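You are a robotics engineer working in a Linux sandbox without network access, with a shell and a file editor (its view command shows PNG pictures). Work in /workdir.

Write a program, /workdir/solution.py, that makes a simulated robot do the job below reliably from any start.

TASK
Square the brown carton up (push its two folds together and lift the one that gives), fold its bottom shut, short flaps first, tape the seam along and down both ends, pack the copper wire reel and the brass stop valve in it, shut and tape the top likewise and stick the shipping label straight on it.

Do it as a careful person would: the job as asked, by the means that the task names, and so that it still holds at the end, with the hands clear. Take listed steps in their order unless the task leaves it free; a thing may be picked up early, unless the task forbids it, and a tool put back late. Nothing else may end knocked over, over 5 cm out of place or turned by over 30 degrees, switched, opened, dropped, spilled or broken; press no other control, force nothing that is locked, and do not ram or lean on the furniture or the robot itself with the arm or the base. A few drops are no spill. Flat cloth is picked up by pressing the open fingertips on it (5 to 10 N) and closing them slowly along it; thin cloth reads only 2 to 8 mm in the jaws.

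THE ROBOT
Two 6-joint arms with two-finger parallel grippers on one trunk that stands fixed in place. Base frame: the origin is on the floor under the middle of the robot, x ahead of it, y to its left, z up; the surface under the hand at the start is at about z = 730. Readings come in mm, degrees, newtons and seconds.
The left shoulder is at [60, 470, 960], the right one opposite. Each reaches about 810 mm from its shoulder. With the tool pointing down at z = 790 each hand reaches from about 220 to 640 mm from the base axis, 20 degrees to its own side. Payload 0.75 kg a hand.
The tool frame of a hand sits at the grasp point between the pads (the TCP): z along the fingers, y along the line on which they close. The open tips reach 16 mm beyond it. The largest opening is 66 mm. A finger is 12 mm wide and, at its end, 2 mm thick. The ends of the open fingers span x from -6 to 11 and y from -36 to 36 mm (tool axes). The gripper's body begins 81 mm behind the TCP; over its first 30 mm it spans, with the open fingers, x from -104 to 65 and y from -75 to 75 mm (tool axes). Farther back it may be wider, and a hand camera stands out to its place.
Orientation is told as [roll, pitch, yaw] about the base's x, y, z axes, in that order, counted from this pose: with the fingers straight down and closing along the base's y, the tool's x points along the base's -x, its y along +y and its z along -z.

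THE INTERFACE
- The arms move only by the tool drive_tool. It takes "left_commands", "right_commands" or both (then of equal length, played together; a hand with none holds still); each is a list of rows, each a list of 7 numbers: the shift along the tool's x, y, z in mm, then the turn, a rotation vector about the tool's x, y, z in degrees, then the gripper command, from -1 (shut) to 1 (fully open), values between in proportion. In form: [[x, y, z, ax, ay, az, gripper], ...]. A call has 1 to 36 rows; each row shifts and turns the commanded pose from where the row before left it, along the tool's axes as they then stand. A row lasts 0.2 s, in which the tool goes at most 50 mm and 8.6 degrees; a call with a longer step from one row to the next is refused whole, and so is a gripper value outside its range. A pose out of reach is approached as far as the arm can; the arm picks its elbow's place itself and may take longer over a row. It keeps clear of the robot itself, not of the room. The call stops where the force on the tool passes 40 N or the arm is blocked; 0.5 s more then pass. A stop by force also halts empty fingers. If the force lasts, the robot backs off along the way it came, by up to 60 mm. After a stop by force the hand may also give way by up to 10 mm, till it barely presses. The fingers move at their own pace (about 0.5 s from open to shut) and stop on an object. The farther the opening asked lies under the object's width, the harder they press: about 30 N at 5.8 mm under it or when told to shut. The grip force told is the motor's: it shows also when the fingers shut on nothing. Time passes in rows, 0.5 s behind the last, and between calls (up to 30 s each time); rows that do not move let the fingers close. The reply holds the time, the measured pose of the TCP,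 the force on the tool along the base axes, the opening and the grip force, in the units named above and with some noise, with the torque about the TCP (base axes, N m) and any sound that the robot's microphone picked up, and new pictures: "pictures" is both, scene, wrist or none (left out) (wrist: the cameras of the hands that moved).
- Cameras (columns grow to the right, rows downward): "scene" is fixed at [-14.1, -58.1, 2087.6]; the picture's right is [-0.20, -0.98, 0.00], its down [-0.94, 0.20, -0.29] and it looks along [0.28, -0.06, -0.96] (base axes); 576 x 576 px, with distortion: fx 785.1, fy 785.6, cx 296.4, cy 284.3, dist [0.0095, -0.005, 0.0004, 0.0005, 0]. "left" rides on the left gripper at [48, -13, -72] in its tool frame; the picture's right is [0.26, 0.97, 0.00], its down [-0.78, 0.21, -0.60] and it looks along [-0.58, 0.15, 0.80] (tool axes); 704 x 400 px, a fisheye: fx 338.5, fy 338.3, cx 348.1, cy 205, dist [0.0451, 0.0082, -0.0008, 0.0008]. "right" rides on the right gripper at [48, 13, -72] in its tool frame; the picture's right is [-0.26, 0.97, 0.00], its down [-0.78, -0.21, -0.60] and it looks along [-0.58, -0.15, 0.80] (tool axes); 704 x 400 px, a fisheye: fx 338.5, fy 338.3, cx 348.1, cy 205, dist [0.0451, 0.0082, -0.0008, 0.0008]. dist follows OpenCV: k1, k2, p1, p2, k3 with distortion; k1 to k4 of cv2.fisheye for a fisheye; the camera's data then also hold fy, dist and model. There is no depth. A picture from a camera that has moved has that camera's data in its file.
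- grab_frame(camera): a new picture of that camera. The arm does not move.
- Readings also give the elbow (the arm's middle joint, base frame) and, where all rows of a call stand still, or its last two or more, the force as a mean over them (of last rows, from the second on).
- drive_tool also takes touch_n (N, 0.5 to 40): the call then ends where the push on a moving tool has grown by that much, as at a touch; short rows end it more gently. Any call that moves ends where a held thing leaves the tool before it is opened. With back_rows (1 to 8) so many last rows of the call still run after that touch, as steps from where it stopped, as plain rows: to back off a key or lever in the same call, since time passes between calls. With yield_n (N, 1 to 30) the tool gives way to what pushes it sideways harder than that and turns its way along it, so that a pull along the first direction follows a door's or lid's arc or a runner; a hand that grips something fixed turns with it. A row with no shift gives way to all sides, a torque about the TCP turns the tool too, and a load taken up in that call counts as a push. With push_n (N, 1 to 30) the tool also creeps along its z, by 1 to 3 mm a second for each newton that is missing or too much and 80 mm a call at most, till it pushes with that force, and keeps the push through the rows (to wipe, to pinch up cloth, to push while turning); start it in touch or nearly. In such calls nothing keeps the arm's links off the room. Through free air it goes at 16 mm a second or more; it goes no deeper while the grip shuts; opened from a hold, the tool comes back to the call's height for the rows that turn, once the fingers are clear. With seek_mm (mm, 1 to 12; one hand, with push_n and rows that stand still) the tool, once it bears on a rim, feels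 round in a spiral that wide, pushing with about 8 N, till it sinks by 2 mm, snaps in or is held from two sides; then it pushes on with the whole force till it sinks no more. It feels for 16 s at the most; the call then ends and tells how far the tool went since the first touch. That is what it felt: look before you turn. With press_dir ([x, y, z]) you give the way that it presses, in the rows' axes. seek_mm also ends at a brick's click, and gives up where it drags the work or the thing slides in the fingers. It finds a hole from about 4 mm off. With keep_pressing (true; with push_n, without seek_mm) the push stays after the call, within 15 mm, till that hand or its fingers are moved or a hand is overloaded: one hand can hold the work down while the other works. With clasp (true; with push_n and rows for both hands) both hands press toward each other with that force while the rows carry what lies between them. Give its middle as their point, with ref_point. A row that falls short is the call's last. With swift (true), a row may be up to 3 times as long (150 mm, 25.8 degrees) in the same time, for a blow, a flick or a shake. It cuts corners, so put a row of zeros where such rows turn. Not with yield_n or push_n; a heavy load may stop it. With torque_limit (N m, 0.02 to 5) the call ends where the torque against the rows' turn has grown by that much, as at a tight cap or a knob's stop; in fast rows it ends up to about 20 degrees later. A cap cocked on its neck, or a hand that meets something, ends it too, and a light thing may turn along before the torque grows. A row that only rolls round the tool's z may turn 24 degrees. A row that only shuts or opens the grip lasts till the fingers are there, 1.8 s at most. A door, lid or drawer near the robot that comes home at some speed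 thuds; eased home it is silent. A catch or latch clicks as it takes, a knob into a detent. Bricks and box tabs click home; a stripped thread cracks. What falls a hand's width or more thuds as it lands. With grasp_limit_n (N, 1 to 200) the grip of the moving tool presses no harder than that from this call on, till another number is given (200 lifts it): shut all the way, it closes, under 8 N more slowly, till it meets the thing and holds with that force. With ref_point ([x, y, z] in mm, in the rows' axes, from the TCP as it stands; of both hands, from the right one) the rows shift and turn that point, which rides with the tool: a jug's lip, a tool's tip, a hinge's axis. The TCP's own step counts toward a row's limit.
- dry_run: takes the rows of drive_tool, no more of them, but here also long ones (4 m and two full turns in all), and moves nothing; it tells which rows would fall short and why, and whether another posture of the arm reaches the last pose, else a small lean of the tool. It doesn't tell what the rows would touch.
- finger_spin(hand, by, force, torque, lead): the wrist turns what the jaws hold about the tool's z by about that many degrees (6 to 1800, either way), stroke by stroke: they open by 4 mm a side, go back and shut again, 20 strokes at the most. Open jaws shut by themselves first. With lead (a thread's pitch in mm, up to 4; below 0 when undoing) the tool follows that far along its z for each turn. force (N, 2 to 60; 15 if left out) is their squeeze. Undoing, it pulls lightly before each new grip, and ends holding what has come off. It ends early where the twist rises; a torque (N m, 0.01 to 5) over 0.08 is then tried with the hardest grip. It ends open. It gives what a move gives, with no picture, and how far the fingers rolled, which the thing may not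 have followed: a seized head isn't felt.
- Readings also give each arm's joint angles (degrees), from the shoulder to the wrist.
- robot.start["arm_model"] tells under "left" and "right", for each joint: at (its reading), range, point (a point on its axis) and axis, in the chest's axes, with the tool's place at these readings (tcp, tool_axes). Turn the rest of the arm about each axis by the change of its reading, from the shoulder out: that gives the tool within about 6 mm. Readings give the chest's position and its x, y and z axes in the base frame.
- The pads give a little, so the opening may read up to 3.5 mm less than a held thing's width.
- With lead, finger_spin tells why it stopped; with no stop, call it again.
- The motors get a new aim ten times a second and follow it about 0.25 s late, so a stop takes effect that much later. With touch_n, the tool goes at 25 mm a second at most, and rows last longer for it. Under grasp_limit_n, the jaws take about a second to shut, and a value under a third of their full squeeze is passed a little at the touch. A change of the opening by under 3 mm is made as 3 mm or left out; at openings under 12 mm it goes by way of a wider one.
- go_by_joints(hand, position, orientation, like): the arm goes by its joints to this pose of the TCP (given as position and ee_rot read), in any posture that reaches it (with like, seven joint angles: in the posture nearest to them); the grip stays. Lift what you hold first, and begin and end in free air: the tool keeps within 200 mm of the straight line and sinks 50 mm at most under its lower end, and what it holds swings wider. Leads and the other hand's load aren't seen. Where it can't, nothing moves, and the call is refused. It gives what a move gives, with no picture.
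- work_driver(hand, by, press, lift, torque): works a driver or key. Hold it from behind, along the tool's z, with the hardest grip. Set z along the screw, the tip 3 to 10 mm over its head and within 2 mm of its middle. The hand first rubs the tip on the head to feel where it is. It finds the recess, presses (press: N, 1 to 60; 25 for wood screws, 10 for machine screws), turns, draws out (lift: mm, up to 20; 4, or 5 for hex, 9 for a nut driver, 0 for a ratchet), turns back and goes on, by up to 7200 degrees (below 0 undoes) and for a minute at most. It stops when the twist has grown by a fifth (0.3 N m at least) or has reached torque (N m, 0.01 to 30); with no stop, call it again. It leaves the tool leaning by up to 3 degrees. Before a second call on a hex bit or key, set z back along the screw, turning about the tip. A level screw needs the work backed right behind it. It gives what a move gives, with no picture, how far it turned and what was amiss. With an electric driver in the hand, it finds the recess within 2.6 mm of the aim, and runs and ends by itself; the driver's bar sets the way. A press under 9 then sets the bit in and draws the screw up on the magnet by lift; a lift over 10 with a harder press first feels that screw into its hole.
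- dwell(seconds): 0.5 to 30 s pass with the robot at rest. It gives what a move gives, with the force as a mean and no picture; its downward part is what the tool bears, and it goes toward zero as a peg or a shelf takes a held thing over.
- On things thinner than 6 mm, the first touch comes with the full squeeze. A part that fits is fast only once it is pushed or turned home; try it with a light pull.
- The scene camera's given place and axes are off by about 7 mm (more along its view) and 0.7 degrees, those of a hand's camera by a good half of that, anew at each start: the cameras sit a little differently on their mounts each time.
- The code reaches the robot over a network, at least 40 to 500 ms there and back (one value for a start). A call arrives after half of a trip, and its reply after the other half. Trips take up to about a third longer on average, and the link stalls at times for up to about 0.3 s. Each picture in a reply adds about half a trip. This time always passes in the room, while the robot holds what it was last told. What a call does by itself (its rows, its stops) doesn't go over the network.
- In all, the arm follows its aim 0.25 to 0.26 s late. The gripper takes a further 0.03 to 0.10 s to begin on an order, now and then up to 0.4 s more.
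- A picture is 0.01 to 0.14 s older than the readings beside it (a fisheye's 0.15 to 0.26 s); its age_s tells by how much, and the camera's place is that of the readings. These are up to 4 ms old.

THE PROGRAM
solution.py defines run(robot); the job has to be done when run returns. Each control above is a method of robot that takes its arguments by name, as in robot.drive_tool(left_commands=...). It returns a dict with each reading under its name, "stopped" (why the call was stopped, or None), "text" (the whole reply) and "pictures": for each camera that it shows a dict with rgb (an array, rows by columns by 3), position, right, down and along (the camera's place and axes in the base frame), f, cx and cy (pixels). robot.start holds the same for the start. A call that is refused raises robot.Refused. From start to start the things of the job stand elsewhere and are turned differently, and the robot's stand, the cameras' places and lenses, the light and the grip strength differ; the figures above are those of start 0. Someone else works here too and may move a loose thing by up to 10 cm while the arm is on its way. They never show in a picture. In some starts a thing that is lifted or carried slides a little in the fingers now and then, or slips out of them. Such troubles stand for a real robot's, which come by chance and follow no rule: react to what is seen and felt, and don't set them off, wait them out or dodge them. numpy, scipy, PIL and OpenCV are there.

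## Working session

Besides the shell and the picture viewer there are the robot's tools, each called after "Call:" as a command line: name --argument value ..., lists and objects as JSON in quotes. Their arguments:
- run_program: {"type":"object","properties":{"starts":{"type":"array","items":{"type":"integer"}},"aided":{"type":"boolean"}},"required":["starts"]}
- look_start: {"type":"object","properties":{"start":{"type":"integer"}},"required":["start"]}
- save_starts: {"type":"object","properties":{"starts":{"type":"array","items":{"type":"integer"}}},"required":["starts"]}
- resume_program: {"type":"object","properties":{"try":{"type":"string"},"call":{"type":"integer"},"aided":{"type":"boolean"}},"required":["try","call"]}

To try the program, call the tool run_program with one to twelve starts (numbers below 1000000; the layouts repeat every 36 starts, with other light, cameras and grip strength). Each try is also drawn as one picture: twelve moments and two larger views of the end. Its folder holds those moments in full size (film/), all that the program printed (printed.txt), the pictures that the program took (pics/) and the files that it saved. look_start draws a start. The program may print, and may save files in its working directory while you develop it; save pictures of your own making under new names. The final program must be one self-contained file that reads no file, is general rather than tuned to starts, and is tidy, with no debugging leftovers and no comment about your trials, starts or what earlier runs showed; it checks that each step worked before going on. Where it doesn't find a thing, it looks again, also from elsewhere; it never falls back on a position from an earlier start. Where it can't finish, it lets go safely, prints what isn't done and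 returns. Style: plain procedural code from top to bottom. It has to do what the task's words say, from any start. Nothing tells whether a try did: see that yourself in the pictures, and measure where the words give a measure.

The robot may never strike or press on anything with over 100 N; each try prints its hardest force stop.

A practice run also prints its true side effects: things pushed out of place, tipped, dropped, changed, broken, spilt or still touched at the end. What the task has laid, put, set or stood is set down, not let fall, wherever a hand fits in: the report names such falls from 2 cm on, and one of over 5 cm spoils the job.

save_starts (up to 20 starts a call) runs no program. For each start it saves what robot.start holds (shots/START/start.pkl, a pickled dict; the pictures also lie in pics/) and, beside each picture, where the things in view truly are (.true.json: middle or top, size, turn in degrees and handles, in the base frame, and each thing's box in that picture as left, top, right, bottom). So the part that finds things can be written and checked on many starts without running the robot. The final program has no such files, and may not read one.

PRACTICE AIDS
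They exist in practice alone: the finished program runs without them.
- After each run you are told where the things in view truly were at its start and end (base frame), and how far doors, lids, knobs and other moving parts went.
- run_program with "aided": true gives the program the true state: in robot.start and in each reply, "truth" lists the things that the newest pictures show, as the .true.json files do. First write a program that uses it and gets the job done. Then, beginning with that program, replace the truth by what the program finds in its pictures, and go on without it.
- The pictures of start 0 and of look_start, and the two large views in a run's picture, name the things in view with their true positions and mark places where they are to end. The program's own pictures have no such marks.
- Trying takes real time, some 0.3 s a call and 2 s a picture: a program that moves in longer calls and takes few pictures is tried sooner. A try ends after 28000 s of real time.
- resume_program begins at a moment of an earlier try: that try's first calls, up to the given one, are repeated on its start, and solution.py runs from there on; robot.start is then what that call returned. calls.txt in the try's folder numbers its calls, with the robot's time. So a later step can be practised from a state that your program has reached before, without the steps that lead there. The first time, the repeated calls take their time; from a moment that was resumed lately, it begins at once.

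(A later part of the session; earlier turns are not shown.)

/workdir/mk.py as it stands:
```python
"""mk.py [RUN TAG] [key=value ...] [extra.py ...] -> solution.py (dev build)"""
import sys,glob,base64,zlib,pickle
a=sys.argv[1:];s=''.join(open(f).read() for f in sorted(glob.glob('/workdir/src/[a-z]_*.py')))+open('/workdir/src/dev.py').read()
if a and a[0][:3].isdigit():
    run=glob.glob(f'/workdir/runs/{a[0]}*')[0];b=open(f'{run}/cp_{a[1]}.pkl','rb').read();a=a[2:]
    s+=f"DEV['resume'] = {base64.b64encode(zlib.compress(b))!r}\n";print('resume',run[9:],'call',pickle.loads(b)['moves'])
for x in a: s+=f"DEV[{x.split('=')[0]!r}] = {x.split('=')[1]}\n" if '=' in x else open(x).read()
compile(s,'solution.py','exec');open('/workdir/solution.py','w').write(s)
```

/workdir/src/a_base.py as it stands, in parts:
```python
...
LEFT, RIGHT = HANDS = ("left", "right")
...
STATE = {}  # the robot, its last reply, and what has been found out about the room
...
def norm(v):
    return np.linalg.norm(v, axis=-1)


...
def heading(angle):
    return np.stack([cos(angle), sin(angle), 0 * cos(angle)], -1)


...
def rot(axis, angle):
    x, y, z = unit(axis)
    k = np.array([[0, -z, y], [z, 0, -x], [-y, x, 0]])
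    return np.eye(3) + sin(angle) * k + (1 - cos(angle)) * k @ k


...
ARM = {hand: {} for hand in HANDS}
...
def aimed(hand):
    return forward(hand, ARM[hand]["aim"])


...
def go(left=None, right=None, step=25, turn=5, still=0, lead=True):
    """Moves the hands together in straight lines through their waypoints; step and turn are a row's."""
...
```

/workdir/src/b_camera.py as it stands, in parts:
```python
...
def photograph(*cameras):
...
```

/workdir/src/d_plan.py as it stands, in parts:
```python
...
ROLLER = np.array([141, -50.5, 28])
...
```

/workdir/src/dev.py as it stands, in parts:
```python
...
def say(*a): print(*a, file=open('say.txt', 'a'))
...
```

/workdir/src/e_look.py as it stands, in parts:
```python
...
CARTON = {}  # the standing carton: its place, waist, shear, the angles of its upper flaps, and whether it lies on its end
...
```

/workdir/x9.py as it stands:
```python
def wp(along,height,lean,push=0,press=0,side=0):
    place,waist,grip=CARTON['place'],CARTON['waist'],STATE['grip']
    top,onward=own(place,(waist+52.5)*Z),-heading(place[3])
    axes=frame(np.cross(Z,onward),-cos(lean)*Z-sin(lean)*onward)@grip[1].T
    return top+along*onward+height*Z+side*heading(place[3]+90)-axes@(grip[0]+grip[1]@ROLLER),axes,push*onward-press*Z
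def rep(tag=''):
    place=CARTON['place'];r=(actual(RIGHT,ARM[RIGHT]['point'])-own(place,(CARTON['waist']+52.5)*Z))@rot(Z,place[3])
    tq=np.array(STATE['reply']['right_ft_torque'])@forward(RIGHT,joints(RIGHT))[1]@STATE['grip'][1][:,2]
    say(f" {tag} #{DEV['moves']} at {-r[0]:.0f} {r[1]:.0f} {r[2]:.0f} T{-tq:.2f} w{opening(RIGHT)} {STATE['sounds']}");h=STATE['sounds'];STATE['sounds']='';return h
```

```bash
cd /workdir && cat src/d_plan.py
```

```text
# ---------------------------------------------------------------- the things
# The standing carton has its own axes: x along its seam, from the middle of its foot. Its sides, each with a flap,
# are numbered: 0 the far end, 1 the near end, 2 the left side, 3 the right side.

THINGS = {}  # the place of each thing
GOODS = {"reel": 53, "valve": 31}  # what is to be packed, and the width of its top rim
BODIES = {"flat carton": [((75, 0, 7), (374, 254, 14))], "reel": [((0, 0, 19), (50, 50, 38))],
          "valve": [((0, 0, 14), (72, 28, 28)), ((0, 0, 35), (30, 30, 12))],
          "gun": [((-89, -17, 29), (130, 22, 34)), ((36, 8, 29), (100, 100, 58)), ((118, -38, 28), (72, 52, 56))],
          "label": [((0, 26, 37), (120, 118, 75)), ((0, 0, 73), (76, 114, 6))]}
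UPSIDE_DOWN, UPRIGHT = 126.5, 52.5  # how high the middle of the walls stands
LABEL_Y = 31  # the label goes this far left of the seam
FIRM_X = 285  # from here on there is surely table
NEAREST_Y = 62  # a thing that lies farther right is in the way of the standing carton


def own(place, points):
    """Points that are given in a thing's own axes, in the base frame."""
    return place[:3] + np.array(points, float) @ rot(Z, place[3]).T


def body_points(name):
    return [shell(*np.column_stack([np.subtract(middle, np.divide(size, 2)), np.add(middle, np.divide(size, 2))]).ravel())
            for middle, size in BODIES[name]]


def note(name, place):
    THINGS[name] = place
    ROOM[name] = [solid(own(place, middle), size, rot(Z, place[3])) for middle, size in BODIES[name]]


def side_of(place, waist, side, shear=0):
    """The middle of a flap's hinge, and the way from there into the carton."""
    s = 1 - 2 * (side % 2)
    middle, inward = (112 * s * X, -s * heading(shear)) if side < 2 else (77 * s * heading(90 + shear), -s * Y)
    return own(place, middle + (waist + (46.5 if side < 2 else 50.5)) * Z), rot(Z, place[3]) @ inward


# ---------------------------------------------------------------- the ways of the hands

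FOLD_EDGE = np.array([-3, 0, 16.0])  # the edge of the fingertips that bears on a fold
OFF_MIDDLE = 16  # the folds are held this much toward the bottom flaps
OPENING = [  # shear, squeeze, slope of the diagonal, height, lean of each hand, share of the way to where it is to stand
    (2, 15, 0, 0, 65, 65, 0), (10, 15, 4, 12, 65, 65, 0), (20, 14, 9, 28, 65, 65, 0), (40, 11, 16, 50, 60, 65, 0),
    (60, 8, 24, 68, 60, 65, 0), (75, 6, 15, 100, 42, 52, 0), (85, 6, 0, 150, 28, 40, 0.3), (105, 6, 0, 185, 22, 42, 0.7),
    (135, 6, 0, 215, 20, 44, 1), (135, 12, 0, 230, 20, 44, 1), (135, 12, 0, 245, 15, 15, 1)]
GUN_GRIP = np.array([-36, 17, 34.0]), DOWN  # the gun's pose in the tool's axes
ROLLER = np.array([141, -50.5, 28])
LEANS = {LEFT: (0, -10, -20, 10, 20, -30), RIGHT: (0, -10, -20)}  # for the reel and the valve
TAIL = {UPSIDE_DOWN: 54, UPRIGHT: 44}  # how far down the end walls the tape goes; the top's must not meet the bottom's


def whole(stages):
    return sum(stages.values(), [])


def unzip(pairs):
    return [pair[0] for pair in pairs], [pair[1] for pair in pairs]


def at_folds(middle, along, up, shear, squeeze, leans, wide=0, dip=0):
    """Both hands on the two folds that are pushed together."""
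    span = np.sqrt(220**2 + 150**2 + 2 * 220 * 150 * cos(shear)) + shear / 30 + wide
    turns = [frame(s * cos(lean) * along - sin(lean) * up, -s * sin(lean) * along - cos(lean) * up)
             for s, lean in zip((1, -1), leans)]
    turns[0] = rot(np.cross(Z, turns[0][:, 2]), dip) @ turns[0]
    return [(middle - s * along * span / 2 - axes @ FOLD_EDGE - off * along, axes, s * squeeze * along)
            for s, axes, off in zip((1, -1), turns, (20 * sin(dip), 0))]


def beside_folds(flat, height, wide):
    return at_folds(own(flat, [75, -OFF_MIDDLE, 4.6 + height]), heading(flat[3]), Z, 2, 0, (65, 65), wide)


def opening_way(flat, stand):
    """From the first push on the folds to the carton hanging over the place where it is to stand, open and overbent."""
    start, way = own(flat, [75, -OFF_MIDDLE, 4]), []
    for shear, squeeze, slope, height, *leans, share in OPENING:
        along = heading(flat[3] + share * (-90 - flat[3]))
        way.append(at_folds(start + share * (stand[:3] - start) * [1, 1, 0] + height * Z, cos(slope) * along + sin(slope) * Z,
                            cos(slope) * Z - sin(slope) * along, shear, squeeze, leans))
    return way


def standing_way(place):
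    """Turns the open carton bottom up, sets it down and lets it spring back."""
    over, along = place[:3] + 253 * Z, heading(place[3] - 141)
    up, seat = np.cross(Z, along), place[:3] + (UPSIDE_DOWN + OFF_MIDDLE) * Z
    return ([at_folds(over, -Y, rot(Y, roll) @ Z, 135, 12, (15 - roll / 9,) * 2) for roll in (45, 90)],
            [at_folds(seat + height * Z, along, up, 135, 10, (-8, 8), 0, dip) for height, dip in ((50, 0), (15, 9), (1, 9))],
            [at_folds(seat + height * Z, along, up, shear, 0, (-8, 8), 0, dip)
             for shear, height, dip in ((135, 1, 9), (105, 1, 9), (88, 10, 15), (85, 90, 20))])


def drag_way(flat, goal, points):
    """Upright fingers that press on points of the flat carton and slide it to the goal."""
    places = np.linspace(flat, goal, 5)
    rows = [(flat, 90, 0), (flat, 20, 0), (flat, 10, 3), *[(place, 10, 10) for place in places], (goal, 10, 0), (goal, 90, 0)]
    turns = {hand: rot(np.cross(Z, SHOULDER[hand][0] - flat[:3]), 7) @ DOWN for hand in points}
    return {hand: [(own(place, [*point, height]) - turns[hand] @ TIP, turns[hand], -press * Z) for place, height, press in rows]
            for hand, point in points.items()}


def inner_finger(hinge, inward, tip, slope, turn, push):
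    """The hand across a wall, pointing out of the carton, with the tip of its inner finger at a point."""
    axes = frame(-cos(slope) * inward - sin(slope) * Z, turn * np.cross(Z, inward))
    tip = hinge + tip[0] * inward + tip[1] * Z - 33 * (sin(slope) * inward - cos(slope) * Z)
    return tip - axes @ TIP, axes, -push * Z


def short_flap_way(hinge, inward, turn):
    """Folds an end flap in with the back of the inner finger; then the jaws straddle the wall and overbend it."""
    way = []
    for angle, reach, slope, off, push in ((0, 58, 50, 32, 0), (0, 58, 55, 8, 0), (0, 58, 55, 0, 3), (15, 58, 55, 0, 5),
                                           (30, 58, 55, 0, 6), (50, 58, 65, 0, 6), (70, 52, 75, 0, 7), (90, 48, 80, 0, 8)):
        along, out = np.array([sin(angle), cos(angle)]), np.array([-cos(angle), sin(angle)])
        flank = np.array([cos(slope - 20), sin(slope - 20)])
        tip = reach * along if angle + slope > 110 else 76 * along - (76 - reach) * flank + off * flank[::-1] * [-1, 1]
        way.append(inner_finger(hinge, inward, tip + 2 * out + 2 * np.array([-sin(slope), cos(slope)]), slope, turn, push))
    return way + [inner_finger(hinge, inward, tip, slope, turn, push)
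                  for tip, slope, push in (((45.5, -28), 80, 8), ((52, 30), 75, 0), ((60, 100), 70, 0))]


def long_flaps_way(place, waist, shear, angles):
    """Both hands fold the side flaps in, from the angles at which they stand; in the last row they let go."""
    way = []
    for share, off, push in ((0, 35, 0), (0, 6, 0), (0.15, 0, 2), (0.35, 0, 4), (0.55, 0, 5), (0.75, 0, 7), (1, 0, 8), (1, 0, 11),
                             (1, 70, 0)):
        way.append([])
        for side, first, x in zip((2, 3), angles, (-60, -46)):
            hinge, inward = side_of(place, waist, side, shear)
            angle = first + share * (90 - first)
            out = sin(angle) * Z - cos(angle) * inward
            tip = hinge + x * heading(place[3]) + 58 * (cos(angle) * Z + sin(angle) * inward) + (2 + off) * out
            way[-1].append((*stick(tip, azimuth(inward), 30 + min(angle, 0) / 2), -push * out))
    return way


def spread_way(place):
    """Both hands bend the side flaps of the top outward."""
    way = []
    for angle, off, push in ((0, 40, 0), (0, 6, 0), (10, 0, 2), (25, 0, 3), (40, 0, 4), (55, 0, 4), (40, 0, 0), (25, 0, 0),
                             (20, 40, 0)):
        way.append([])
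        for side in (2, 3):
            hinge, inward = side_of(place, UPRIGHT, side)
            rim = hinge + 76 * (cos(angle) * Z - sin(angle) * inward) + 2 * (sin(angle) * Z + cos(angle) * inward)
            flank, up = cos(35) * inward - sin(35) * Z, cos(35) * Z + sin(35) * inward
            tip = rim + 18 * flank + off * up + 6 * (sin(55) * inward + cos(55) * Z)
            way[-1].append((*stick(tip, azimuth(inward), 55), -push * up))
    return way


def gun_lifting_way(gun, grip, shift):
    """From the gun lying flat to the gun on edge in the air. Its nose bears on the table till it is on edge;
    first it slides there by a shift of its place."""
    way = []
    for roll, pitch, lift, share in ((0, 0, 0, 0), (5, 5, 0, 0.1), (15, 8, 0, 1), (35, 17, 0, 1), (55, 25, 0, 1), (75, 33, 0, 1),
                                     (90, 38, 0, 1), (90, 38, 20, 1), (90, 38, 130, 1)):
        axes, foot = rot(Z, gun[3] + share * shift[3]) @ rot(Y, pitch) @ rot(X, roll), ROLLER * [1, 1, 0]
        origin = own(gun, foot) + share * shift[:3] + (lift + 11 * np.sqrt(1 - min(axes[2, 2]**2, 1))) * Z - axes @ foot
        way.append((origin - axes @ grip[1].T @ grip[0], axes @ grip[1].T))
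    return way


def strip_way(place, waist, grip):
    """The stages of laying a strip from the far end to the near one. On the near wall the gun sags in the jaws."""
    top, onward = own(place, (waist + 52.5) * Z), -heading(place[3])
    first, last = -TAIL[waist], 7 - TAIL[waist]
    stages = dict(  # the roller along the seam and over the top, the gun's lean, the push along the seam and down
        coming=[(-165, 30, 15, 0, 0), (-150, first, 15, 0, 0), (-135, first, 10, 0, 0)],
        starting=[(-126.5, first, 10, push, 0) for push in (5, 6, 7, 8, 9)],
        rising=[(-126.5, first + 4, 10, 6, 0), (-126.5, -10, 12, 6, 0), (-127, 2, 14, 1, 0), (-124, 11, 17, 0, 0),
                (-116, 16, 20, 0, 0), (-106, 16, 25, 0, 0)],
        first=[(-102, 12.5, 27, 0, 5), (-60, 12.5, 35, 0, 6), (-30, 12.5, 40, 0, 6)],
        second=[(40, 12.5, 45, 0, 7), (100, 12.5, 45, 0, 7)],
        falling=[(112, 12.5, 50, 0, 4), (122, 12.5, 57, 0, 0), (132, 5, 58, 0, 0), (134, -12, 58, 0, 0), (126.5, -12, 58, -2, 0),
                 (126.5, -12, 58, -5.5, 0), (126.5, last, 57, -5.5, 0)],
        cutting=[(126.5, last, lean, -5.5, 0) for lean in (48, 43, 38, 32)],
        leaving=[(126.5, last, 42, 0, 0), (155, last, 42, 0, 0), (160, 50, 35, 0, 0)])

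    def waypoint(along, height, lean, push, press):
        axes = frame(np.cross(Z, onward), -cos(lean) * Z - sin(lean) * onward) @ grip[1].T
        return top + along * onward + height * Z - axes @ (grip[0] + grip[1] @ ROLLER), axes, push * onward - press * Z

    return {name: [waypoint(*row) for row in stage] for name, stage in stages.items()}


def holding_way(place, waist):
    """The stages of the left hand, which holds the flaps shut ahead of the roller and the carton still behind it."""
    stages = dict(ahead=[(-60, 12, 11, 5), (-60, -11, 11, 5), (-60, -11, 5, 9)],
                  yielding=[(-60, -11, 13, 0), (-60, 60, 30, 0), (-20, 90, 30, 0)],
                  behind=[(30, 60, 30, 0), (30, 0, 20, 0), (30, 0, 5, 3), (30, 0, 5, 13)], leaving=[(30, 0, 15, 0), (30, 130, 85, 0)])
    return {name: [(*stick(own(place, [x, y, waist + 52.5 + z]), place[3] - 90, 30), -press * Z) for x, y, z, press in stage]
            for name, stage in stages.items()}


def clasp(pivot, yaw, turned, squeeze=0, off=0):
    """Both hands on the side walls: the left one is a pivot, the open right one turns the top toward the robot."""
    across, pair = heading(yaw + 90), []
    for s, angle, slope in ((1, 180, 15), (-1, 90 + turned, turned / 6)):
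        down = rot(across, -angle) @ Z
        axes = frame(sin(slope) * down - s * cos(slope) * across, down)
        bearing = [2.5 - 5.5 * min(slope / 5, 1), 0, 16]
        pair.append((pivot + s * (79 + off) * across - axes @ bearing, axes, -s * squeeze * across))
    return pair


def carrying_way(start, end, turn):
    """Takes the carton at one pivot, turns it by 0 or 90 degrees and sets it down; start and end are the pivot's places."""
    def at(pivot, height, *state):
        return clasp(pivot[:3] + height * Z, pivot[3], *state)

    first = 90 - turn
    carrying = ([at(end, TABLE + 205 - end[2], turned, 9) for turned in range(0, 91, 15)] if turn else
                [at(pivot, 20, 90, 9) for pivot in np.linspace(start, end, 4)])
    return ([at(start, 25, first, 0, 40), at(start, 0, first, 0, 8)],
            [at(start, height, first, 9) for height in (0, 0, 20)], carrying + [at(end, 15, 90, 9)],
            [at(end, -2, 90, 9), at(end, -2, 90), at(end, 0, 90, 0, 10), at(end, 20, 90, 0, 40)])


def shifted(place, point):
    return np.r_[own(place, point), place[3]]


def shifting_way(place, work, waist):
    return carrying_way(shifted(place, (waist + 40) * Z), shifted(work, (waist + 40) * Z), 0)


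def tipping_way(place, work):
    """From bottom up to lying on the near end, a little short of the work place."""
    return carrying_way(shifted(place, (UPSIDE_DOWN + 18) * Z), shifted(work, [-30, 0, 114]), 90)


def righting_way(place, work):
    """From lying on the near end to upright at the work place."""
    return carrying_way(shifted(place, [41, 0, 164]), shifted(work, [-50, 0, UPRIGHT + 41]), 90)


def grasp_way(foot, turn, lean, heights=(85, 20, 0)):
    """The hand comes down on the top rim of the reel or the valve, which stands at foot."""
    axes = rot(Z, turn) @ rot(Y, lean) @ DOWN
    return [(foot[:3] + (30.5 + height) * Z - axes @ TIP, axes) for height in heights]


def peeling_way(label):
    """The left hand comes to the overhanging end of the label, and draws the label off the feeder."""
    return [stick(own(label, [0, y - 57, z + 75]), label[3] + 90, 22, 90)
            for y, z in ((-25, 60), (-15, 8), (-5, 2), (15, -4), (0, 0), (-25, 5), (-60, 12), (-100, 25), (-100, 120))]


def label_way(place):
    """The left hand lowers the label, far end first, and in the last three rows draws back from under it."""
    return [stick(own(place, [x, LABEL_Y, UPRIGHT + 52.5 + z]), place[3], 22, 90)
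            for x, z in ((-22, 110), (-22, 66), (-22, 56), (-29, 42), (-36, 26), (-40, 12), (-41, 6), (-41, 13), (-64, 15), (-68, 70))]


def dabbing_way(place):
    """The right hand presses the label on spot by spot; on the third spot it waits for the left one to let go."""
    spots = [(x, 0) for x in (46, 19, -8, -21, -34, -48, 5, 32, 57)] + [(x, y) for y in (28, -28) for x in range(-48, 58, 21)]
    rows = [(46, 0, 70, 0)] + [(x, y, z, press) for x, y in spots for z, press in ((12, 0), (0, 5), (0, 5), (12, 0))]
    return [(*stick(own(place, [x, LABEL_Y + y, UPRIGHT + 55.5 + z]), place[3] + 90, 55), -press * Z) for x, y, z, press in rows]


# ---------------------------------------------------------------- choosing places

AMPLE = 25


def follow(hand, way):
    """Joint angles along a way, in the posture that stays farthest from the limits, and how far that is in mm."""
    first, runs = inverse(hand, way[0]), []
    for q in () if first is None else (first, flipped(first)):
        run = [q]
        for pose in way[1:]:
            run.append(inverse(hand, pose, run[-1]))
            if run[-1] is None:
                return None, -1
        steady = 100 - np.abs(np.diff(run, axis=0, prepend=[q])).max()
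        runs.append((run, 4 * min(np.min(run - LOWEST), np.min(HIGHEST - run), np.abs(run)[:, 4].min(), steady, 15)))
    return max(runs, key=lambda pair: pair[1], default=(None, -1))


def margins(hand, way, width, solids, carried=()):
    """How much room an arm has along a way: to the limits of its joints, of its reach, and to the solids."""
    yield 604 - max(norm(pose[0] - 200 * pose[1][:, 2] - SHOULDER[hand][0]) for pose in way)
    run, slack = follow(hand, way)
    yield slack
    for q in run or ():
        yield gap(*outline(hand, q, width, list(carried)), solids)


def pair_margins(pairs, widths, solids):
    for hand, way, width in zip(HANDS, unzip(pairs), widths):
        yield from margins(hand, way, width, solids)


def roomiest(options, room_for, ample):
    """The first option that leaves ample room, or else the one that leaves the most; and how much that is."""
    most, chosen = 0, None
    for option in options:
        least = ample
        for margin in room_for(option):
            least = min(least, margin)
            if least <= most:
                break
        if least > most:
            most, chosen = least, option
        if most >= ample:
            break
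    return chosen, most


def choose(options, room_for, purpose, ample=AMPLE):
    chosen, _ = roomiest(options, room_for, ample)
    if chosen is None:
        raise Trouble(f"there is no room {purpose}")
    return chosen


def entry(hand, way):
    """The joint angles from which a hand can follow a way."""
    run, slack = follow(hand, way)
    if slack <= 0:
        raise Trouble(f"a place is out of the {hand} hand's reach")
    return run[0]


def approach(left=None, right=None):
    """Brings the hands to where their ways begin."""
    travel(*[way and entry(hand, way) for hand, way in zip(HANDS, (left, right))])


def by_nearness(places, near, weights=(1, 1, 0, 4)):
    return places[np.argsort(norm((places - near) * weights), kind="stable")]


def carried_gun(grip):
    return [part @ grip[1].T + grip[0] for part in body_points("gun")]


def best_lifting_way(gun, grip):
    def room_for(way):
        yield from margins(RIGHT, way, 20, obstacles("table", "gun", "unknown"))
        yield from (margin + 15 for margin in margins(RIGHT, way[2:], 20, obstacles("table", "gun"), carried_gun(grip)))

    shifts = by_nearness(grid(np.arange(-100, 30, 25), np.arange(0, 250, 30), [0], np.arange(0, -41, -10)), np.zeros(4))
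    return choose([gun_lifting_way(gun, grip, shift) for shift in shifts], room_for, "to lift the gun")


def end_flap_margins(place, waist, solids):
    for side in (0, 1):
        yield max(min(margins(RIGHT, short_flap_way(*side_of(place, waist, side), turn), 66, solids)) for turn in (1, -1))


def work_margins(place, waist):
    """The room for all that is done to the carton at a place, with that side up."""
    solids = obstacles("table", "beam", "flat carton", "carton")
    yield from (place[0] - FIRM_X - 90, gap(own(place, shell(-114, 114, -79, 79, 0, 100)), 0, solids) + 5)
    yield from margins(LEFT, whole(holding_way(place, waist)), 0, solids)
    yield from margins(RIGHT, whole(strip_way(place, waist, GUN_GRIP)), 20, solids, carried_gun(GUN_GRIP))
    yield from pair_margins(long_flaps_way(place, waist, 0, (0, 0)), (0, 0), solids)
    if waist == UPSIDE_DOWN:
        yield from pair_margins(sum(tipping_way(place, place), []), (0, 50), solids)
    else:
        yield from margins(LEFT, label_way(place), 10, solids)
        yield from (margin + 6 for margin in margins(LEFT, label_way(place), 10, ROOM["beam"]))


def work_place(waist):
    places = grid(np.arange(FIRM_X + 115, 470, 15), np.arange(-200, -30, 15), [TABLE], [-5, 0, 5, 10])
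    return choose(by_nearness(places, [415, -110, TABLE, 0]), lambda place: work_margins(place, waist), "for the carton")


def standing_place(work):
    """Where the carton is first stood up and has its end flaps folded."""
    solids = obstacles("table", "flat carton", "carton")

    def room_for(place):
        yield gap(own(place, shell(-150, 150, -85, 85, 0, 100)), 0, solids) + 5
        yield from pair_margins(sum(standing_way(place), []), (40, 40), solids)
        place = place + [0, 0, 0, 6]
        yield from end_flap_margins(place, UPSIDE_DOWN, solids)
        yield from pair_margins(sum(shifting_way(place, work, UPSIDE_DOWN), []), (0, 50), solids)

    places = grid(np.arange(FIRM_X + 95, 450, 15), np.arange(-230, -30, 15), [TABLE], [15, 20, 25, 30])
    return choose(by_nearness(places, [400, -120, TABLE, 25]), room_for, "to stand the carton up", 18)


def packing_place(start):
    """Where the carton is to stand once it is turned over."""
    solids = obstacles("table", "beam", "carton")

    def room_for(place):
        yield gap(own(place, shell(-145, 114, -79, 79, 0, 100)), 0, solids) + 5
        yield from pair_margins(spread_way(place), (0, 0), solids)
        for way in righting_way(shifted(place, -6 * X), place), tipping_way(start, place):
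            yield from (margin + 8 for margin in pair_margins(sum(way, []), (0, 50), solids))
        yield from end_flap_margins(place, UPRIGHT, solids)
        yield from work_margins(place, UPRIGHT)

    places = grid(np.arange(FIRM_X + 115, 450, 15), np.arange(-160, -60, 10), [TABLE], [0, 5])
    return choose(by_nearness(places, [FIRM_X + 115, -124, TABLE, 0]), room_for, "to pack the carton", 16)


def best_grasp(hand, foot, leans, solids):
    """The turn and the lean with which a hand best comes down on a thing at foot, and the room that it has."""
    bearing = azimuth(foot[:3] - SHOULDER[hand][0])
    options = [(bearing + s * turn, lean) for lean in leans for turn in range(0, 170, 24) for s in (1, -1)[:1 + (turn > 0)]]
    return roomiest(options, lambda option: margins(hand, grasp_way(foot, *option), 66, solids), 15)


def relay_place(name, lean):
    """Where the left hand, with this lean, can set a thing down for the right one to take it; None if nowhere."""
    solids = obstacles("table", name)

    def room_for(foot):
        yield gap(foot[:3] + 20 * Z, 38, solids)
        yield best_grasp(RIGHT, foot, LEANS[RIGHT], solids)[1]
        yield best_grasp(LEFT, foot, [lean], solids)[1]

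    feet = grid(np.arange(FIRM_X + 30, 430, 15), np.arange(NEAREST_Y + 5, 145, 12), [TABLE], [0])
    return roomiest(by_nearness(feet, feet[0] + [0, 14, 0, 0]), room_for, 13)[0]


def squaring_margins(flat, stand, solids):
    yield from own(flat, [[-120, -OFF_MIDDLE, 0], [270, -OFF_MIDDLE, 0]])[:, 0] - FIRM_X
    yield from pair_margins([beside_folds(flat, 60, 20), beside_folds(flat, 0, 20)] + opening_way(flat, stand), (40, 40), solids)


def squaring_place(flat, stand):
    """The nearest place to square the flat carton up, to which it can be slid without meeting anything."""
    solids, points = obstacles("table", "flat carton"), shell(-112, 262, -127, 127, 7, 7)
    now = min(gap(own(flat, points), 0, solids), 10)

    def room_for(goal):
        yield AMPLE * (own(goal, points)[:, 1].max() <= max(own(flat, points)[:, 1].max(), THINGS["label"][1]))
        for place in np.linspace(goal, flat, 5)[:-1]:
            yield 15 + gap(own(place, points), 0, solids) - now
        yield from squaring_margins(goal, stand, solids)

    places = grid(np.arange(310, 470, 10), np.arange(-220, 30, 10), [TABLE], np.arange(-115, -60, 5))
    return choose(by_nearness(places, flat, (1, 1, 0, 3)), room_for, "to square the carton", 15)
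```

```bash
cd /workdir && cat src/e_look.py src/dev.py x9.py; cat t17.py; cat last.sh
```

```text
# ---------------------------------------------------------------- looking

SURVEY = [[29, -12, 131, 108, 23, 11], [24, 30, 73, 25, 72, -91], [49, 9, 107, -51, 64, -85], [25, -17, 131, -52, 46, -83],
          [-11, -8, 107, 32, 74, -26], [-43, 1, 130, 68, 97, -23], [-1, 18, 76, 39, 93, 32], [22, 34, 54, 3, 83, 34],
          [36, 36, 52, 27, 88, 44]]
ASIDE = [0, -10, 95, 0, 85, 0]
LEAST_SCORE = {"flat carton": 0.38, "reel": 0.45, "valve": 0.42, "gun": 0.5, "label": 0.55}
CARTON = {}  # the standing carton: its place, waist, shear, the angles of its upper flaps, and whether it lies on its end


def look_around(swing=0):
    """Pictures of the whole table from all sides; swing turns the first joint, for other views than before."""
    views = []
    for k, q in enumerate(np.add(SURVEY, swing * np.eye(6)[0])):
        if min(gap(*outline(hand, q), obstacles()) for hand in HANDS) > 20:
            travel(q, q)
            views += photograph(*HANDS, *["scene"] * (k in (4, 5)))
    return views


def viewpoint(hand, target, eyes):
    """Joint angles at which a hand's camera looks at the target between the open jaws, from the first eye that it can."""
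    lens, sight = np.array([48, -13 * SIDE[hand], -72]), frame([-0.44, 0.11 * SIDE[hand], 0.91], X)
    turns = [(target + eye, frame(-eye, -Z) @ rot(Z, roll) @ sight.T) for eye in eyes for roll in (0, 30, -30, 60, -60, 180)]
    pose = choose([(eye - axes @ lens, axes) for eye, axes in turns],
                  lambda pose: margins(hand, [pose], 66, obstacles()), "to look from")
    return entry(hand, [pose])


def look_at(target, swing=0, hands=HANDS, height=230):
    """Pictures of a place by the hands, each from the side of its shoulder, and by the scene camera."""
    goals = {}
    for hand in hands:
        home = heading(azimuth(SHOULDER[hand][0] - target) - SIDE[hand] * swing)
        goals[hand] = viewpoint(hand, target, [reach * home + height * Z for reach in (170, 220, 280, 340, 420, 500)])
        set_jaws(hand, 66, 0)
    travel(**goals)
    return photograph(*hands, "scene")


def spot(name, views):
    """Searches the views for a thing, first where it was, and notes where it is."""
    views = [dict(view, free=blot(view["free"].copy(), view, corners(ROOM.get("carton", ())))) for view in views]
    searches = [(THINGS[name], (16, 16), 10), (THINGS[name], (110, 110), REGIONS[name][2])] if name in THINGS else []
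    for near, span, swing in searches + [REGIONS[name]]:
        place, score = search(views, SHAPES[name], np.array(near, float), span, swing, 9 if name in ("reel", "valve") else 11)
        if score > LEAST_SCORE[name]:
            note(name, place)
            return True
    return False


def find(name, views):
    """Where a thing is, by these views or else by more."""
    if not spot(name, views) and not any(spot(name, look_around(swing)) for swing in (-8, 8)):
        raise Trouble(f"the {name} is nowhere to be seen")
    return THINGS[name]


def has_moved(name, views):
    """Whether the views fail to show a thing where it was; if they show it elsewhere, that is noted."""
    before = THINGS[name]
    return not spot(name, views) or norm(THINGS[name][:2] - before[:2]) > 6


def plates(waist, shear, flaps, lying=False):
    """The wall, the upper flap and the lower flap of each side, in the carton's own axes."""
    sides = []
    for side, angle in enumerate(flaps):
        hinge, inward = side_of(np.zeros(4), waist, side, shear)
        length, height = (146, 93) if side < 2 else (216, 101)
        sides.append([solid(hinge - height / 2 * Z, (4, length + 8, height), frame(Z, inward))])
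        for start, up, bend in ((hinge, Z, angle), (hinge - height * Z, -Z, 0 if waist == UPSIDE_DOWN else 90)):
            along = cos(bend) * up + sin(bend) * inward
            sides[-1].append(solid(start + 38 * along, (4, length, 76), frame(along, cos(bend) * inward - sin(bend) * up)))
    turn = rot(Y, -90 * lying)
    return [[(turn @ (middle - waist * Z) + (114 if lying else waist) * Z, turn @ axes, half) for middle, axes, half in side]
            for side in sides]


def note_carton(**found):
    CARTON.update(found)
    place = CARTON["place"]
    blocks = sum(plates(CARTON["waist"], CARTON["shear"], CARTON["flaps"], CARTON["lying"]), [])
    ROOM["carton"] = [(own(place, middle), rot(Z, place[3]) @ axes, half) for middle, axes, half in blocks]


def carton_shape(state, only=None):
    """The edges of the carton's plates; of one upper flap only, if a side is named."""
    sides = plates(state["waist"], state["shear"], state["flaps"], state["lying"])
    segments = [middle + (np.array(segment)[:, ::-1] * half) @ axes.T
                for middle, axes, half in (sum(sides, []) if only is None else sides[only][1:2])
                for face in (1, -1) for segment in rectangle(-1, 1, -1, 1, face)[:4 if only is None else 3]]
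    return [lines(1, segments, 12 if only is None else 6)], [(middle, axes, half + 0.3) for middle, axes, half in sum(sides, [])]


def measure_carton(views, sides=()):
    """Fits the carton's place, its shear and the angles of some upper flaps to the views; tells whether it is there."""
    def best(expected, changes, shape_for, blur):
        scores = [agreement(views, shape_for(expected + change), state["place"][None], blur)[0] for change in changes]
        return expected + changes[np.argmax(scores - 0.002 * np.abs(changes))]

    state = dict(CARTON, flaps=CARTON["flaps"].copy())
    state["place"], score = max((search(views, carton_shape(state), state["place"], *extent)
                                 for extent in (((16, 16), 8), ((110, 110), 20, 11))), key=lambda pair: pair[1])
    for coarse, blur in ((True, 2), (False, 0.8)):
        if state["shear"]:
            state["shear"] = best(state["shear"], np.arange(-24, 25, 3) if coarse else np.arange(-4, 5),
                                  lambda shear: carton_shape(dict(state, shear=shear)), blur)
        for side in sides:
            changes = np.arange(-45, 106, 3) - state["flaps"][side] if coarse else np.arange(-4, 5)
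            state["flaps"][side] = best(state["flaps"][side], changes, lambda angle: carton_shape(
                dict(state, flaps=np.where(np.arange(4) == side, angle, state["flaps"])), side), blur)
        state["place"], score = refine(views, carton_shape(state), state["place"], 2 * blur, blur)
    STATE["score"] = score
    if score > 0.22:
        note_carton(**state)
    return score > 0.22


def look_at_carton(*sides):
    for swing in (0, 25, -20):
        views = look_at(own(CARTON["place"], (CARTON["waist"] + 50) * Z), swing)
        if measure_carton(views, sides):
            return views
    raise Trouble("the carton is not as it should be")


def look_inside():
    """Which of the reel and the valve stand in the open carton, and how far along it."""
    place, found = CARTON["place"], {}
    set_jaws(RIGHT, 66, 0)
    travel(ASIDE, viewpoint(RIGHT, place[:3], [[0, -k, z] for z in (300, 330) for k in (10, 40)]))
    views = photograph(RIGHT)
    for name in GOODS:
        foot, score = search(views, SHAPES[name], place + [0, 0, 8, 0], (85, 50), REGIONS[name][2], 9)
        STATE["score " + name] = score
        if score > LEAST_SCORE[name]:
            found[name] = (foot - place)[:3] @ heading(place[3])
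            ROOM.pop(name, None)
    return found


def look_at_ends():
    """Pictures of both end walls of the carton."""
    views, place = [], CARTON["place"]
    for s in (1, -1):
        eyes = [rot(Z, place[3]) @ [s * x, -y, z] for x, y, z in ((90, 120, 130), (70, 150, 160), (60, 200, 200), (50, 260, 220))]
        travel(right=viewpoint(RIGHT, own(place, [114 * s, 0, CARTON["waist"] + 20]), eyes))
        views += photograph(RIGHT)
    return views


def tape_shown(views):
    """For points along the seam and down both ends, whether a view shows tape there, against the card beside it."""
    top = CARTON["waist"] + 52.5
    seam = [((x, 0, top), Z) for x in range(-104, 105, 13)] + [((114 * s, 0, top - z), s * X) for s in (1, -1) for z in (10, 20, 32)]
    points, normals = (np.array(part, float) for part in zip(*seam))
    spots = own(CARTON["place"], points[:, None] + np.array([-12, 12, -42, 42])[:, None] * Y)
    contrast = np.zeros(len(points))
    for view in views:
        pixels = project(view, spots)
        facing = (unit(view["pose"][0] - spots[:, 0]) * (normals @ rot(Z, CARTON["place"][3]).T)).sum(1) > 0.25
        warmth = sample(brightness(view), pixels) @ [1, 0, -1]
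        seen = facing & sample(view["free"], pixels).all(1)
        contrast = np.maximum(contrast, seen * (warmth[:, :2].min(1) - warmth[:, 2:].mean(1)))
    STATE["contrast"] = contrast
    return contrast > 0.07


# ================================================================ DEV
import sys, builtins, pickle, glob, os, time, traceback, base64, zlib
np.set_printoptions(precision=0, suppress=True, linewidth=200)
DEV = {'log': [], 'truth': {}, 'moves': 0, 'marks': [], 'cases': [], 'stop': None, 'resume': None}
def say(*a): print(*a, file=open('say.txt', 'a'))
_call = call
def _note(r, control):
    for t in r.get('truth') or []:
        o = DEV['truth'].get(t['name']); held = [ARM[h].get('held') for h in HANDS]
        if o and t['name'] in NAMES.values() and not any(NAMES.get(n) == t['name'] for n in held) and o.get('call') == DEV['moves'] - 1 and norm(np.subtract(t['centre'], o['centre'])) > 8:
            near = min(norm(np.array(STATE['reply'][h + '_position']) - t['centre']) for h in HANDS)
            if t['name'] != 'brown carton' or min(ARM[h]['jaws'] for h in HANDS) > 60: say(f"!! moved #{DEV['moves']} {t['name']} {o['centre']} {o['yaw']} -> {t['centre']} {t['yaw']} tilt {t['tilt']} hand {near:.0f}")
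    for t in r.get('truth') or []: DEV['truth'][t['name'].replace('brown carton ', '')] = dict(t, call=DEV['moves'], t=r.get('time_s', STATE.get('reply', r).get('time_s')))
    DEV['log'].append(dict({k: v for k, v in r.items() if k not in ('pictures', 'arm_model')}, control=control, arm={h: dict(ARM[h]) for h in HANDS}, errors=STATE.get('errors'),
                           carton=pickle.loads(pickle.dumps(CARTON)), pics={k: {a: b for a, b in v.items() if a != 'rgb'} for k, v in (r.get('pictures') or {}).items()}))
def call(control, **arguments):
    r = _call(control, **arguments)
    DEV['moves'] += 1
    _note(r, control)
    if r.get('stopped') or (r.get('heard') or '').replace('rip', '').strip(', ') or 'out of reach' in r.get('text', ''): say(f"   #{DEV['moves']} t{r['time_s']}", (r.get('stopped') or '')[:120], r.get('heard') or '', *[l for l in r['text'].split('\n') if 'out of reach' in l])
    return r
def twist(): return np.array(STATE['reply']['right_ft_torque']) @ forward(RIGHT, joints(RIGHT))[1][:, 2]
def T(n): return DEV['truth'][n]
def dump():
    pickle.dump({k: DEV[k] for k in ('log', 'marks', 'cases', 'truth')}, open('log.pkl', 'wb'))
def checkpoint(tag):
    s = {k: v for k, v in STATE.items() if k not in ('robot', 'reply')}
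    pickle.dump(dict(STATE=s, ARM=ARM, ROOM=ROOM, THINGS=THINGS, CARTON=CARTON, truth=DEV['truth'], moves=DEV['moves'], tag=tag), open(f'cp_{tag}.pkl', 'wb'))
    say(f"== {tag} call {DEV['moves']} t{STATE['reply']['time_s']}")
def restore(robot, blob):
    d = pickle.loads(zlib.decompress(base64.b64decode(blob)))
    STATE.update(d['STATE'], robot=robot, reply=robot.start)
    for k, v in (('ARM', ARM), ('ROOM', ROOM), ('THINGS', THINGS), ('CARTON', CARTON)): v.clear(); v.update(d[k])
    DEV.update(truth=d['truth'], moves=d['moves'])
    return d['tag']
NAMES = {'flat carton': 'brown carton', 'gun': 'red tape gun', 'reel': 'copper wire reel', 'valve': 'brass stop valve', 'label': 'shipping label'}
def true_carton(tr=None, state=None):
    tr = tr or DEV['truth']; state = state or CARTON
    f, b = np.array(tr['brown carton']['centre']), np.array(tr['back wall']['centre']); O = (f + b) / 2
    end = 'bottom' if state['waist'] == UPSIDE_DOWN else 'top'
    if state['lying']: return dict(place=np.r_[O[:2], TABLE, wrap(azimuth(f - b) - 90, 180)], shear=0, flaps=np.full(4, 90.), z=O[2])
    yaw = wrap(tr['brown carton']['yaw'], 180); flaps = np.zeros(4)
    for n in ('left', 'right', 'front', 'back'):
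        t = tr.get(f'{n} {end} flap')
        if t is None: continue
        d = (t['pivot'] - O) @ rot(Z, yaw); flaps[int(d[0] < 0) if n in ('left', 'right') else 2 + int(d[1] < 0)] = t['now']
    return dict(place=np.r_[O[:2], TABLE, yaw], shear=wrap(azimuth(f - b) - yaw - 90, 180), flaps=flaps, z=O[2])
def brief(c): return f"{c['place'][[0, 1]].round(1).tolist()} yaw {c['place'][3]:.1f} sh {c['shear']:.0f} fl {np.array(c['flaps'])}" + (f" z{c['z'] - TABLE:.0f}" if 'z' in c else '')
_measure = globals().get('measure_carton')
def measure_carton(views, sides=()):
    ok = _measure(views, sides); o = f"   seen {ok} {brief(CARTON)} sc {STATE.get('score', 0):.2f}"
    if DEV['truth']:
        t = true_carton(); o += f" err {(CARTON['place'] - t['place'])[[0, 1, 3]].round(1).tolist()} true sh {t['shear']:.0f} {t['flaps']} z{t['z'] - TABLE:.0f}"
    say(o); return ok
_spot = spot
def spot(name, views):
    ok = _spot(name, views); t = DEV['truth'].get(NAMES[name])
    say(f"   spot {name} {ok and THINGS[name][[0, 1, 3]]}", f"err {np.r_[THINGS[name][:2] - t['centre'][:2], wrap(THINGS[name][3] - t['yaw'], 180)].round(1).tolist()}" if ok and t else '', f"sc {STATE.get('score', 0):.2f}")
    return ok
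_search = search
def search(*a, **k):
    r = _search(*a, **k); STATE['score'] = r[1]; return r
_roomiest = roomiest
def roomiest(*a):
    r = _roomiest(*a); STATE['margin'] = r[1]; return r
def traced(name, after=lambda r, *a: ''):
    f = globals()[name]
    def g(*a, **k):
        r = f(*a, **k); say(f"   {name} #{DEV['moves']}", after(r, *a)); return r
    globals()[name] = g
traced('work_place', lambda r, *a: f"{r[[0, 1, 3]]} m{STATE['margin']:.0f}")
traced('squaring_place', lambda r, *a: f"{r[[0, 1, 3]]} m{STATE['margin']:.0f}")
traced('standing_place', lambda r, *a: f"{r[[0, 1, 3]]} m{STATE['margin']:.0f}")
traced('packing_place', lambda r, *a: f"{r[[0, 1, 3]]} m{STATE['margin']:.0f}")
traced('relay_place', lambda r, *a: f"{r if r is None else r[[0, 1, 3]]} m{STATE['margin']:.0f}")
traced('tape_shown', lambda r, *a: (100 * STATE['contrast']))
traced('stick_label', lambda r, *a: f"{STATE['label'][0].round(1).tolist()} sc {STATE['label'][1]:.2f} true {T('shipping label')['centre']} {T('shipping label')['yaw']}" if DEV['truth'] else STATE['label'])
STEPS[-1] = (STEPS[-1][0], stick_label)
traced('span', lambda r: f"{r:.1f}")
traced('feel_table', lambda r, *a: STATE['errors'][[8, 26]].round(1).tolist())
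for _n in ('slide', 'take_gun', 'lay_strip', 'put_gun_back', 'pick', 'set_down', 'carry'): traced(_n, lambda r, *a: f"w {opening(LEFT)} {opening(RIGHT)}")
traced('look_inside', lambda r, *a: f"{ {k: round(v) for k, v in r.items()} } {[round(STATE.get('score ' + n, 0), 2) for n in ('reel', 'valve')]} true {[(T(NAMES[n])['centre'], T(NAMES[n])['tilt']) for n in ('reel', 'valve')] if DEV['truth'] else ''}")
_let_go = let_go
def let_go():
    e = sys.exc_info()[1]; say('!!', str(e)[:110], [(f.name, f.lineno) for f in traceback.extract_tb(e.__traceback__) if f.name not in ('g', 'play', 'call')][1:])
    DEV['troubles'] = DEV.get('troubles', 0) + 1
    checkpoint(f"t{DEV['troubles']}"); dump()
    if DEV['troubles'] > DEV.get('most', 3): raise KeyboardInterrupt
    try: _let_go()
    except Exception as e: say('!! let_go', repr(e)[:110], [(f.name, f.lineno) for f in traceback.extract_tb(e.__traceback__)][1:]); raise
def print(*a, **k):
    if k: builtins.print(*a, **k)
def run(robot):
    _note(robot.start, 'start')
    first = restore(robot, DEV['resume']) if DEV['resume'] else (wake(robot), 0)[1]
    try:
        if 'exp' in globals(): exp(first); raise KeyboardInterrupt
        if isinstance(first, str): first = STATE['step']; _let_go(); take_stock()
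        for k, (words, step) in enumerate(STEPS):
            if k < first: continue
            STATE['step'] = k; checkpoint(k)
            if k == DEV['stop']: break
            if not accomplish(step): say('FAIL', words); break
        else: travel(ASIDE, ASIDE); checkpoint(len(STEPS))
    except BaseException as e: say('ERR', repr(e), [(f.name, f.lineno) for f in traceback.extract_tb(e.__traceback__)][1:]); checkpoint('err')
    finally: dump()
def wp(along,height,lean,push=0,press=0,side=0):
    place,waist,grip=CARTON['place'],CARTON['waist'],STATE['grip']
    top,onward=own(place,(waist+52.5)*Z),-heading(place[3])
    axes=frame(np.cross(Z,onward),-cos(lean)*Z-sin(lean)*onward)@grip[1].T
    return top+along*onward+height*Z+side*heading(place[3]+90)-axes@(grip[0]+grip[1]@ROLLER),axes,push*onward-press*Z
def rep(tag=''):
    place=CARTON['place'];r=(actual(RIGHT,ARM[RIGHT]['point'])-own(place,(CARTON['waist']+52.5)*Z))@rot(Z,place[3])
    tq=np.array(STATE['reply']['right_ft_torque'])@forward(RIGHT,joints(RIGHT))[1]@STATE['grip'][1][:,2]
    say(f" {tag} #{DEV['moves']} at {-r[0]:.0f} {r[1]:.0f} {r[2]:.0f} T{-tq:.2f} w{opening(RIGHT)} {STATE['sounds']}");h=STATE['sounds'];STATE['sounds']='';return h
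"""t17.py RUN A B: roller (by kinematics) and true gun in the true carton's axes"""
exec(open('/workdir/off.py').read())
run=glob.glob(f'/workdir/runs/{sys.argv[1]}*')[0];D=pickle.load(open(run+'/log.pkl','rb'));reset()
cps=sorted(pickle.load(open(f,'rb'))['moves'] for f in glob.glob(run+'/cp_*.pkl'));first=cps[0] if cps and cps[0]>2 else 0
tr=dict(min((pickle.load(open(f,'rb')) for f in glob.glob(run+'/cp_*.pkl')),key=lambda d:d['moves'])['truth']);tr={k:dict(v,n=-1) for k,v in tr.items()}
for i,r in enumerate(D['log']):
    n=i+first
    for t in r.get('truth') or []: tr[t['name'].replace('brown carton ','')]=dict(t,n=n)
    if not int(sys.argv[2])<=n<=int(sys.argv[3]) or r['control'] in('grab_frame','start'): continue
    STATE['reply']=r
    for h in HANDS: ARM[h].update(r['arm'][h])
    c=r['carton'];pl=c['place'];R=rot(Z,pl[3]);top=own(pl,(c['waist']+52.5)*Z)
    p,ax=forward(RIGHT,joints(RIGHT));pt=ARM[RIGHT]['point'];pa,aa=aimed(RIGHT)
    G=ax@GUN_GRIP[1];lean=np.degrees(np.arctan2((R.T@G[:,0])[0],-G[2,0]));g=tr.get('red tape gun',{'n':-1})
    O=(np.array(tr['brown carton']['centre'])+tr['back wall']['centre'])/2
    q=joints(RIGHT);a=ARM[RIGHT];qc=inverse(RIGHT,a['command'],read_joints(RIGHT),SHOULDER[RIGHT])+a['offset']+droop(RIGHT,q)[0];J=lever(RIGHT,q,pt)
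    band=droop(RIGHT,q)[1];W=1/(band*STIFFNESS+0.03);F=np.linalg.lstsq(J*W[:,None],STIFFNESS*(qc-q)*W,rcond=None)[0]
    print(f"#{n} aim{((pa+aa@pt-top)@R).round()} is{((p+ax@pt-top)@R)} F{(ARM[RIGHT]['push']@R).round()[[0,2]]} F6 {STIFFNESS[5]*(qc-q)[5]:.2f}/{(J@R[:,0])[5]:.3f} T{np.array(r['right_ft_torque'])@ax[:,2]:.2f} ax{np.degrees((R.T@G[:,2])[[0,2]]).round()} lean{lean:.0f} w{opening(RIGHT)} box{((O-pl[:3])@R)[:2].round()}",'gun',((np.array(g['centre'])-p)@ax).round() if g['n']==n else '-',r.get('heard') or '')
R=$(ls -d runs/* | tail -1); echo $R; cat $R/say.txt | grep -v "^   #[0-9]* t[0-9.]*  snap$" | cut -c1-${1:-230}
```

```bash
cd /workdir && ls runs | tail -14; for r in 077 078 079; do echo == $r; cat runs/$r*/say.txt | cut -c1-130 | head -70; done; ls x*.py
```

```text
073_start4
074_start0
074_start3
074_start4
074_start5
075_start3
076_start3
077_start3
078_start3
079_start3
080_start3
081_start3
082_start3
083_start3
== 077
   seen True [415.0, -116.5] yaw 2.3 sh 0 fl [90. 90. 90. 90.] sc 0.41 err [4.0, 0.5, 0.3] true sh -1 [98. 98. 91. 91.] z126
== f call 115 t347.4
   spot gun [ 449. -546.   -9.] err [9.4, 2.4, -0.7] sc 0.66
   take_gun #124 w 0.0 21.8
== g call 125 t385.8
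 free #127 at -99 2 24 T0.09 w21.8 
 top L10 0.0 #128 at -99 2 17 T0.10 w21.8 
 top L10 0.5 #129 at -97 2 14 T0.13 w21.8 
 top L10 1.0 #130 at -97 2 14 T0.11 w21.8 
 top L10 1.5 #131 at -96 1 13 T0.12 w21.8 
 top L10 2.0 #132 at -96 1 13 T0.13 w21.8 
 top L10 2.5 #133 at -96 1 12 T0.12 w21.8 
 top L10 3.0 #134 at -96 0 11 T0.15 w21.8 
 top L10 3.5 #135 at -96 0 10 T0.10 w21.8 
 top L10 4.0 #136 at -96 0 10 T0.12 w21.8 rip
  #137 at -99 2 42 T0.15 w21.8 
ERR KeyboardInterrupt() []
== err call 137 t408.0
== 078
 free #127 at -129 2 -28 T0.05 w21.8 
 far L0 1.0 #128 at -126 1 -27 T-0.24 w21.8 
 far L0 2.0 #129 at -125 1 -27 T-0.34 w21.8 
 far L0 3.0 #130 at -124 1 -27 T-0.44 w21.8 
 far L0 4.0 #131 at -121 1 -26 T-0.46 w22.1 
 far L0 5.0 #132 at -116 2 -26 T-0.47 w22.4 
 far L0 6.0 #133 at -111 3 -25 T-0.49 w22.7 
 far L0 7.0 #134 at -108 4 -25 T-0.53 w23.0 
ERR Trouble('the right hand cannot reach [ 630. -114. 1075.]') [('exp', 1966), ('go', 259)]
== err call 135 t402.2
== 079
   spot gun [ 449. -545.   -9.] err [9.1, 2.7, -0.7] sc 0.67
gripped [-8. -2. 30.] 21.8 10.5
pivoted [-3. -3. 25.] 21.8 20.2
lifted [-3. -5. 29.] 21.8
== h call 122 t357.6
 free #123 at -165 -532 -157 T0.33 w21.8 
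 2 z 15 #124 at -167 -532 -164 T-0.13 w21.8 
 4 z 14 #125 at -167 -533 -165 T-0.38 w21.8 
 6 z 12 #126 at -165 -533 -167 T-0.53 w21.8 
 8 z 7 #127 at -161 -531 -172 T-0.69 w22.4 
 10 z 2 #128 at -158 -532 -177 T-0.73 w23.0 
 12 z -5 #129 at -153 -529 -184 T-0.80 w23.8 
 14 z -9 #130 at -150 -528 -188 T-0.88 w24.4 
after [-2. -4. 30.] 21.8
ERR KeyboardInterrupt() []
== err call 132 t372.2
x1.py
x10.py
x2.py
x3.py
x4.py
x5.py
x6.py
x7.py
x8.py
x9.py
```

```bash
cd /workdir && cat > x10.py <<'EOF'
def tw(w,twist):
    side=np.cross(Z,-heading(CARTON['place'][3]))
    return (w[0],rot(side,twist)@w[1],w[2])
def exp(tag):
    grip=STATE['grip'];ARM[RIGHT]['point']=grip[0]+grip[1]@ROLLER
    go(left=(*aimed(LEFT),-13*Z))
    go(right=[wp(-150,-44,15),wp(-135,-44,12)],step=10);rep('free')
    go(right=wp(-126.5,-44,12,3),step=4,still=1);rep('3N')
    a=wp(-126.5,-44,12)[1];b=wp(-126.5,-44,2)[1];s=1 if norm(tw((0,a,0),-10)[1]-b).sum()<0.01 else -1;say('sign',s)
    for t in (5,10,15,20,25,30):
        go(right=tw(wp(-126.5,-44,12,4.5),-s*t),step=4,turn=3,still=2);rep(f'tw{t}')
        if t in (15,30): photograph(RIGHT,'scene')
    for t in (20,10,0):
        go(right=tw(wp(-126.5,-44,12,4.5*(t>0)),-s*t),step=4,turn=3,still=2);rep(f'tw{t}')
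    photograph(RIGHT,'scene')
EOF
python3 mk.py 077_start3 g most=0 x9.py x10.py
```

```text
resume runs/077_start3 call 125
```

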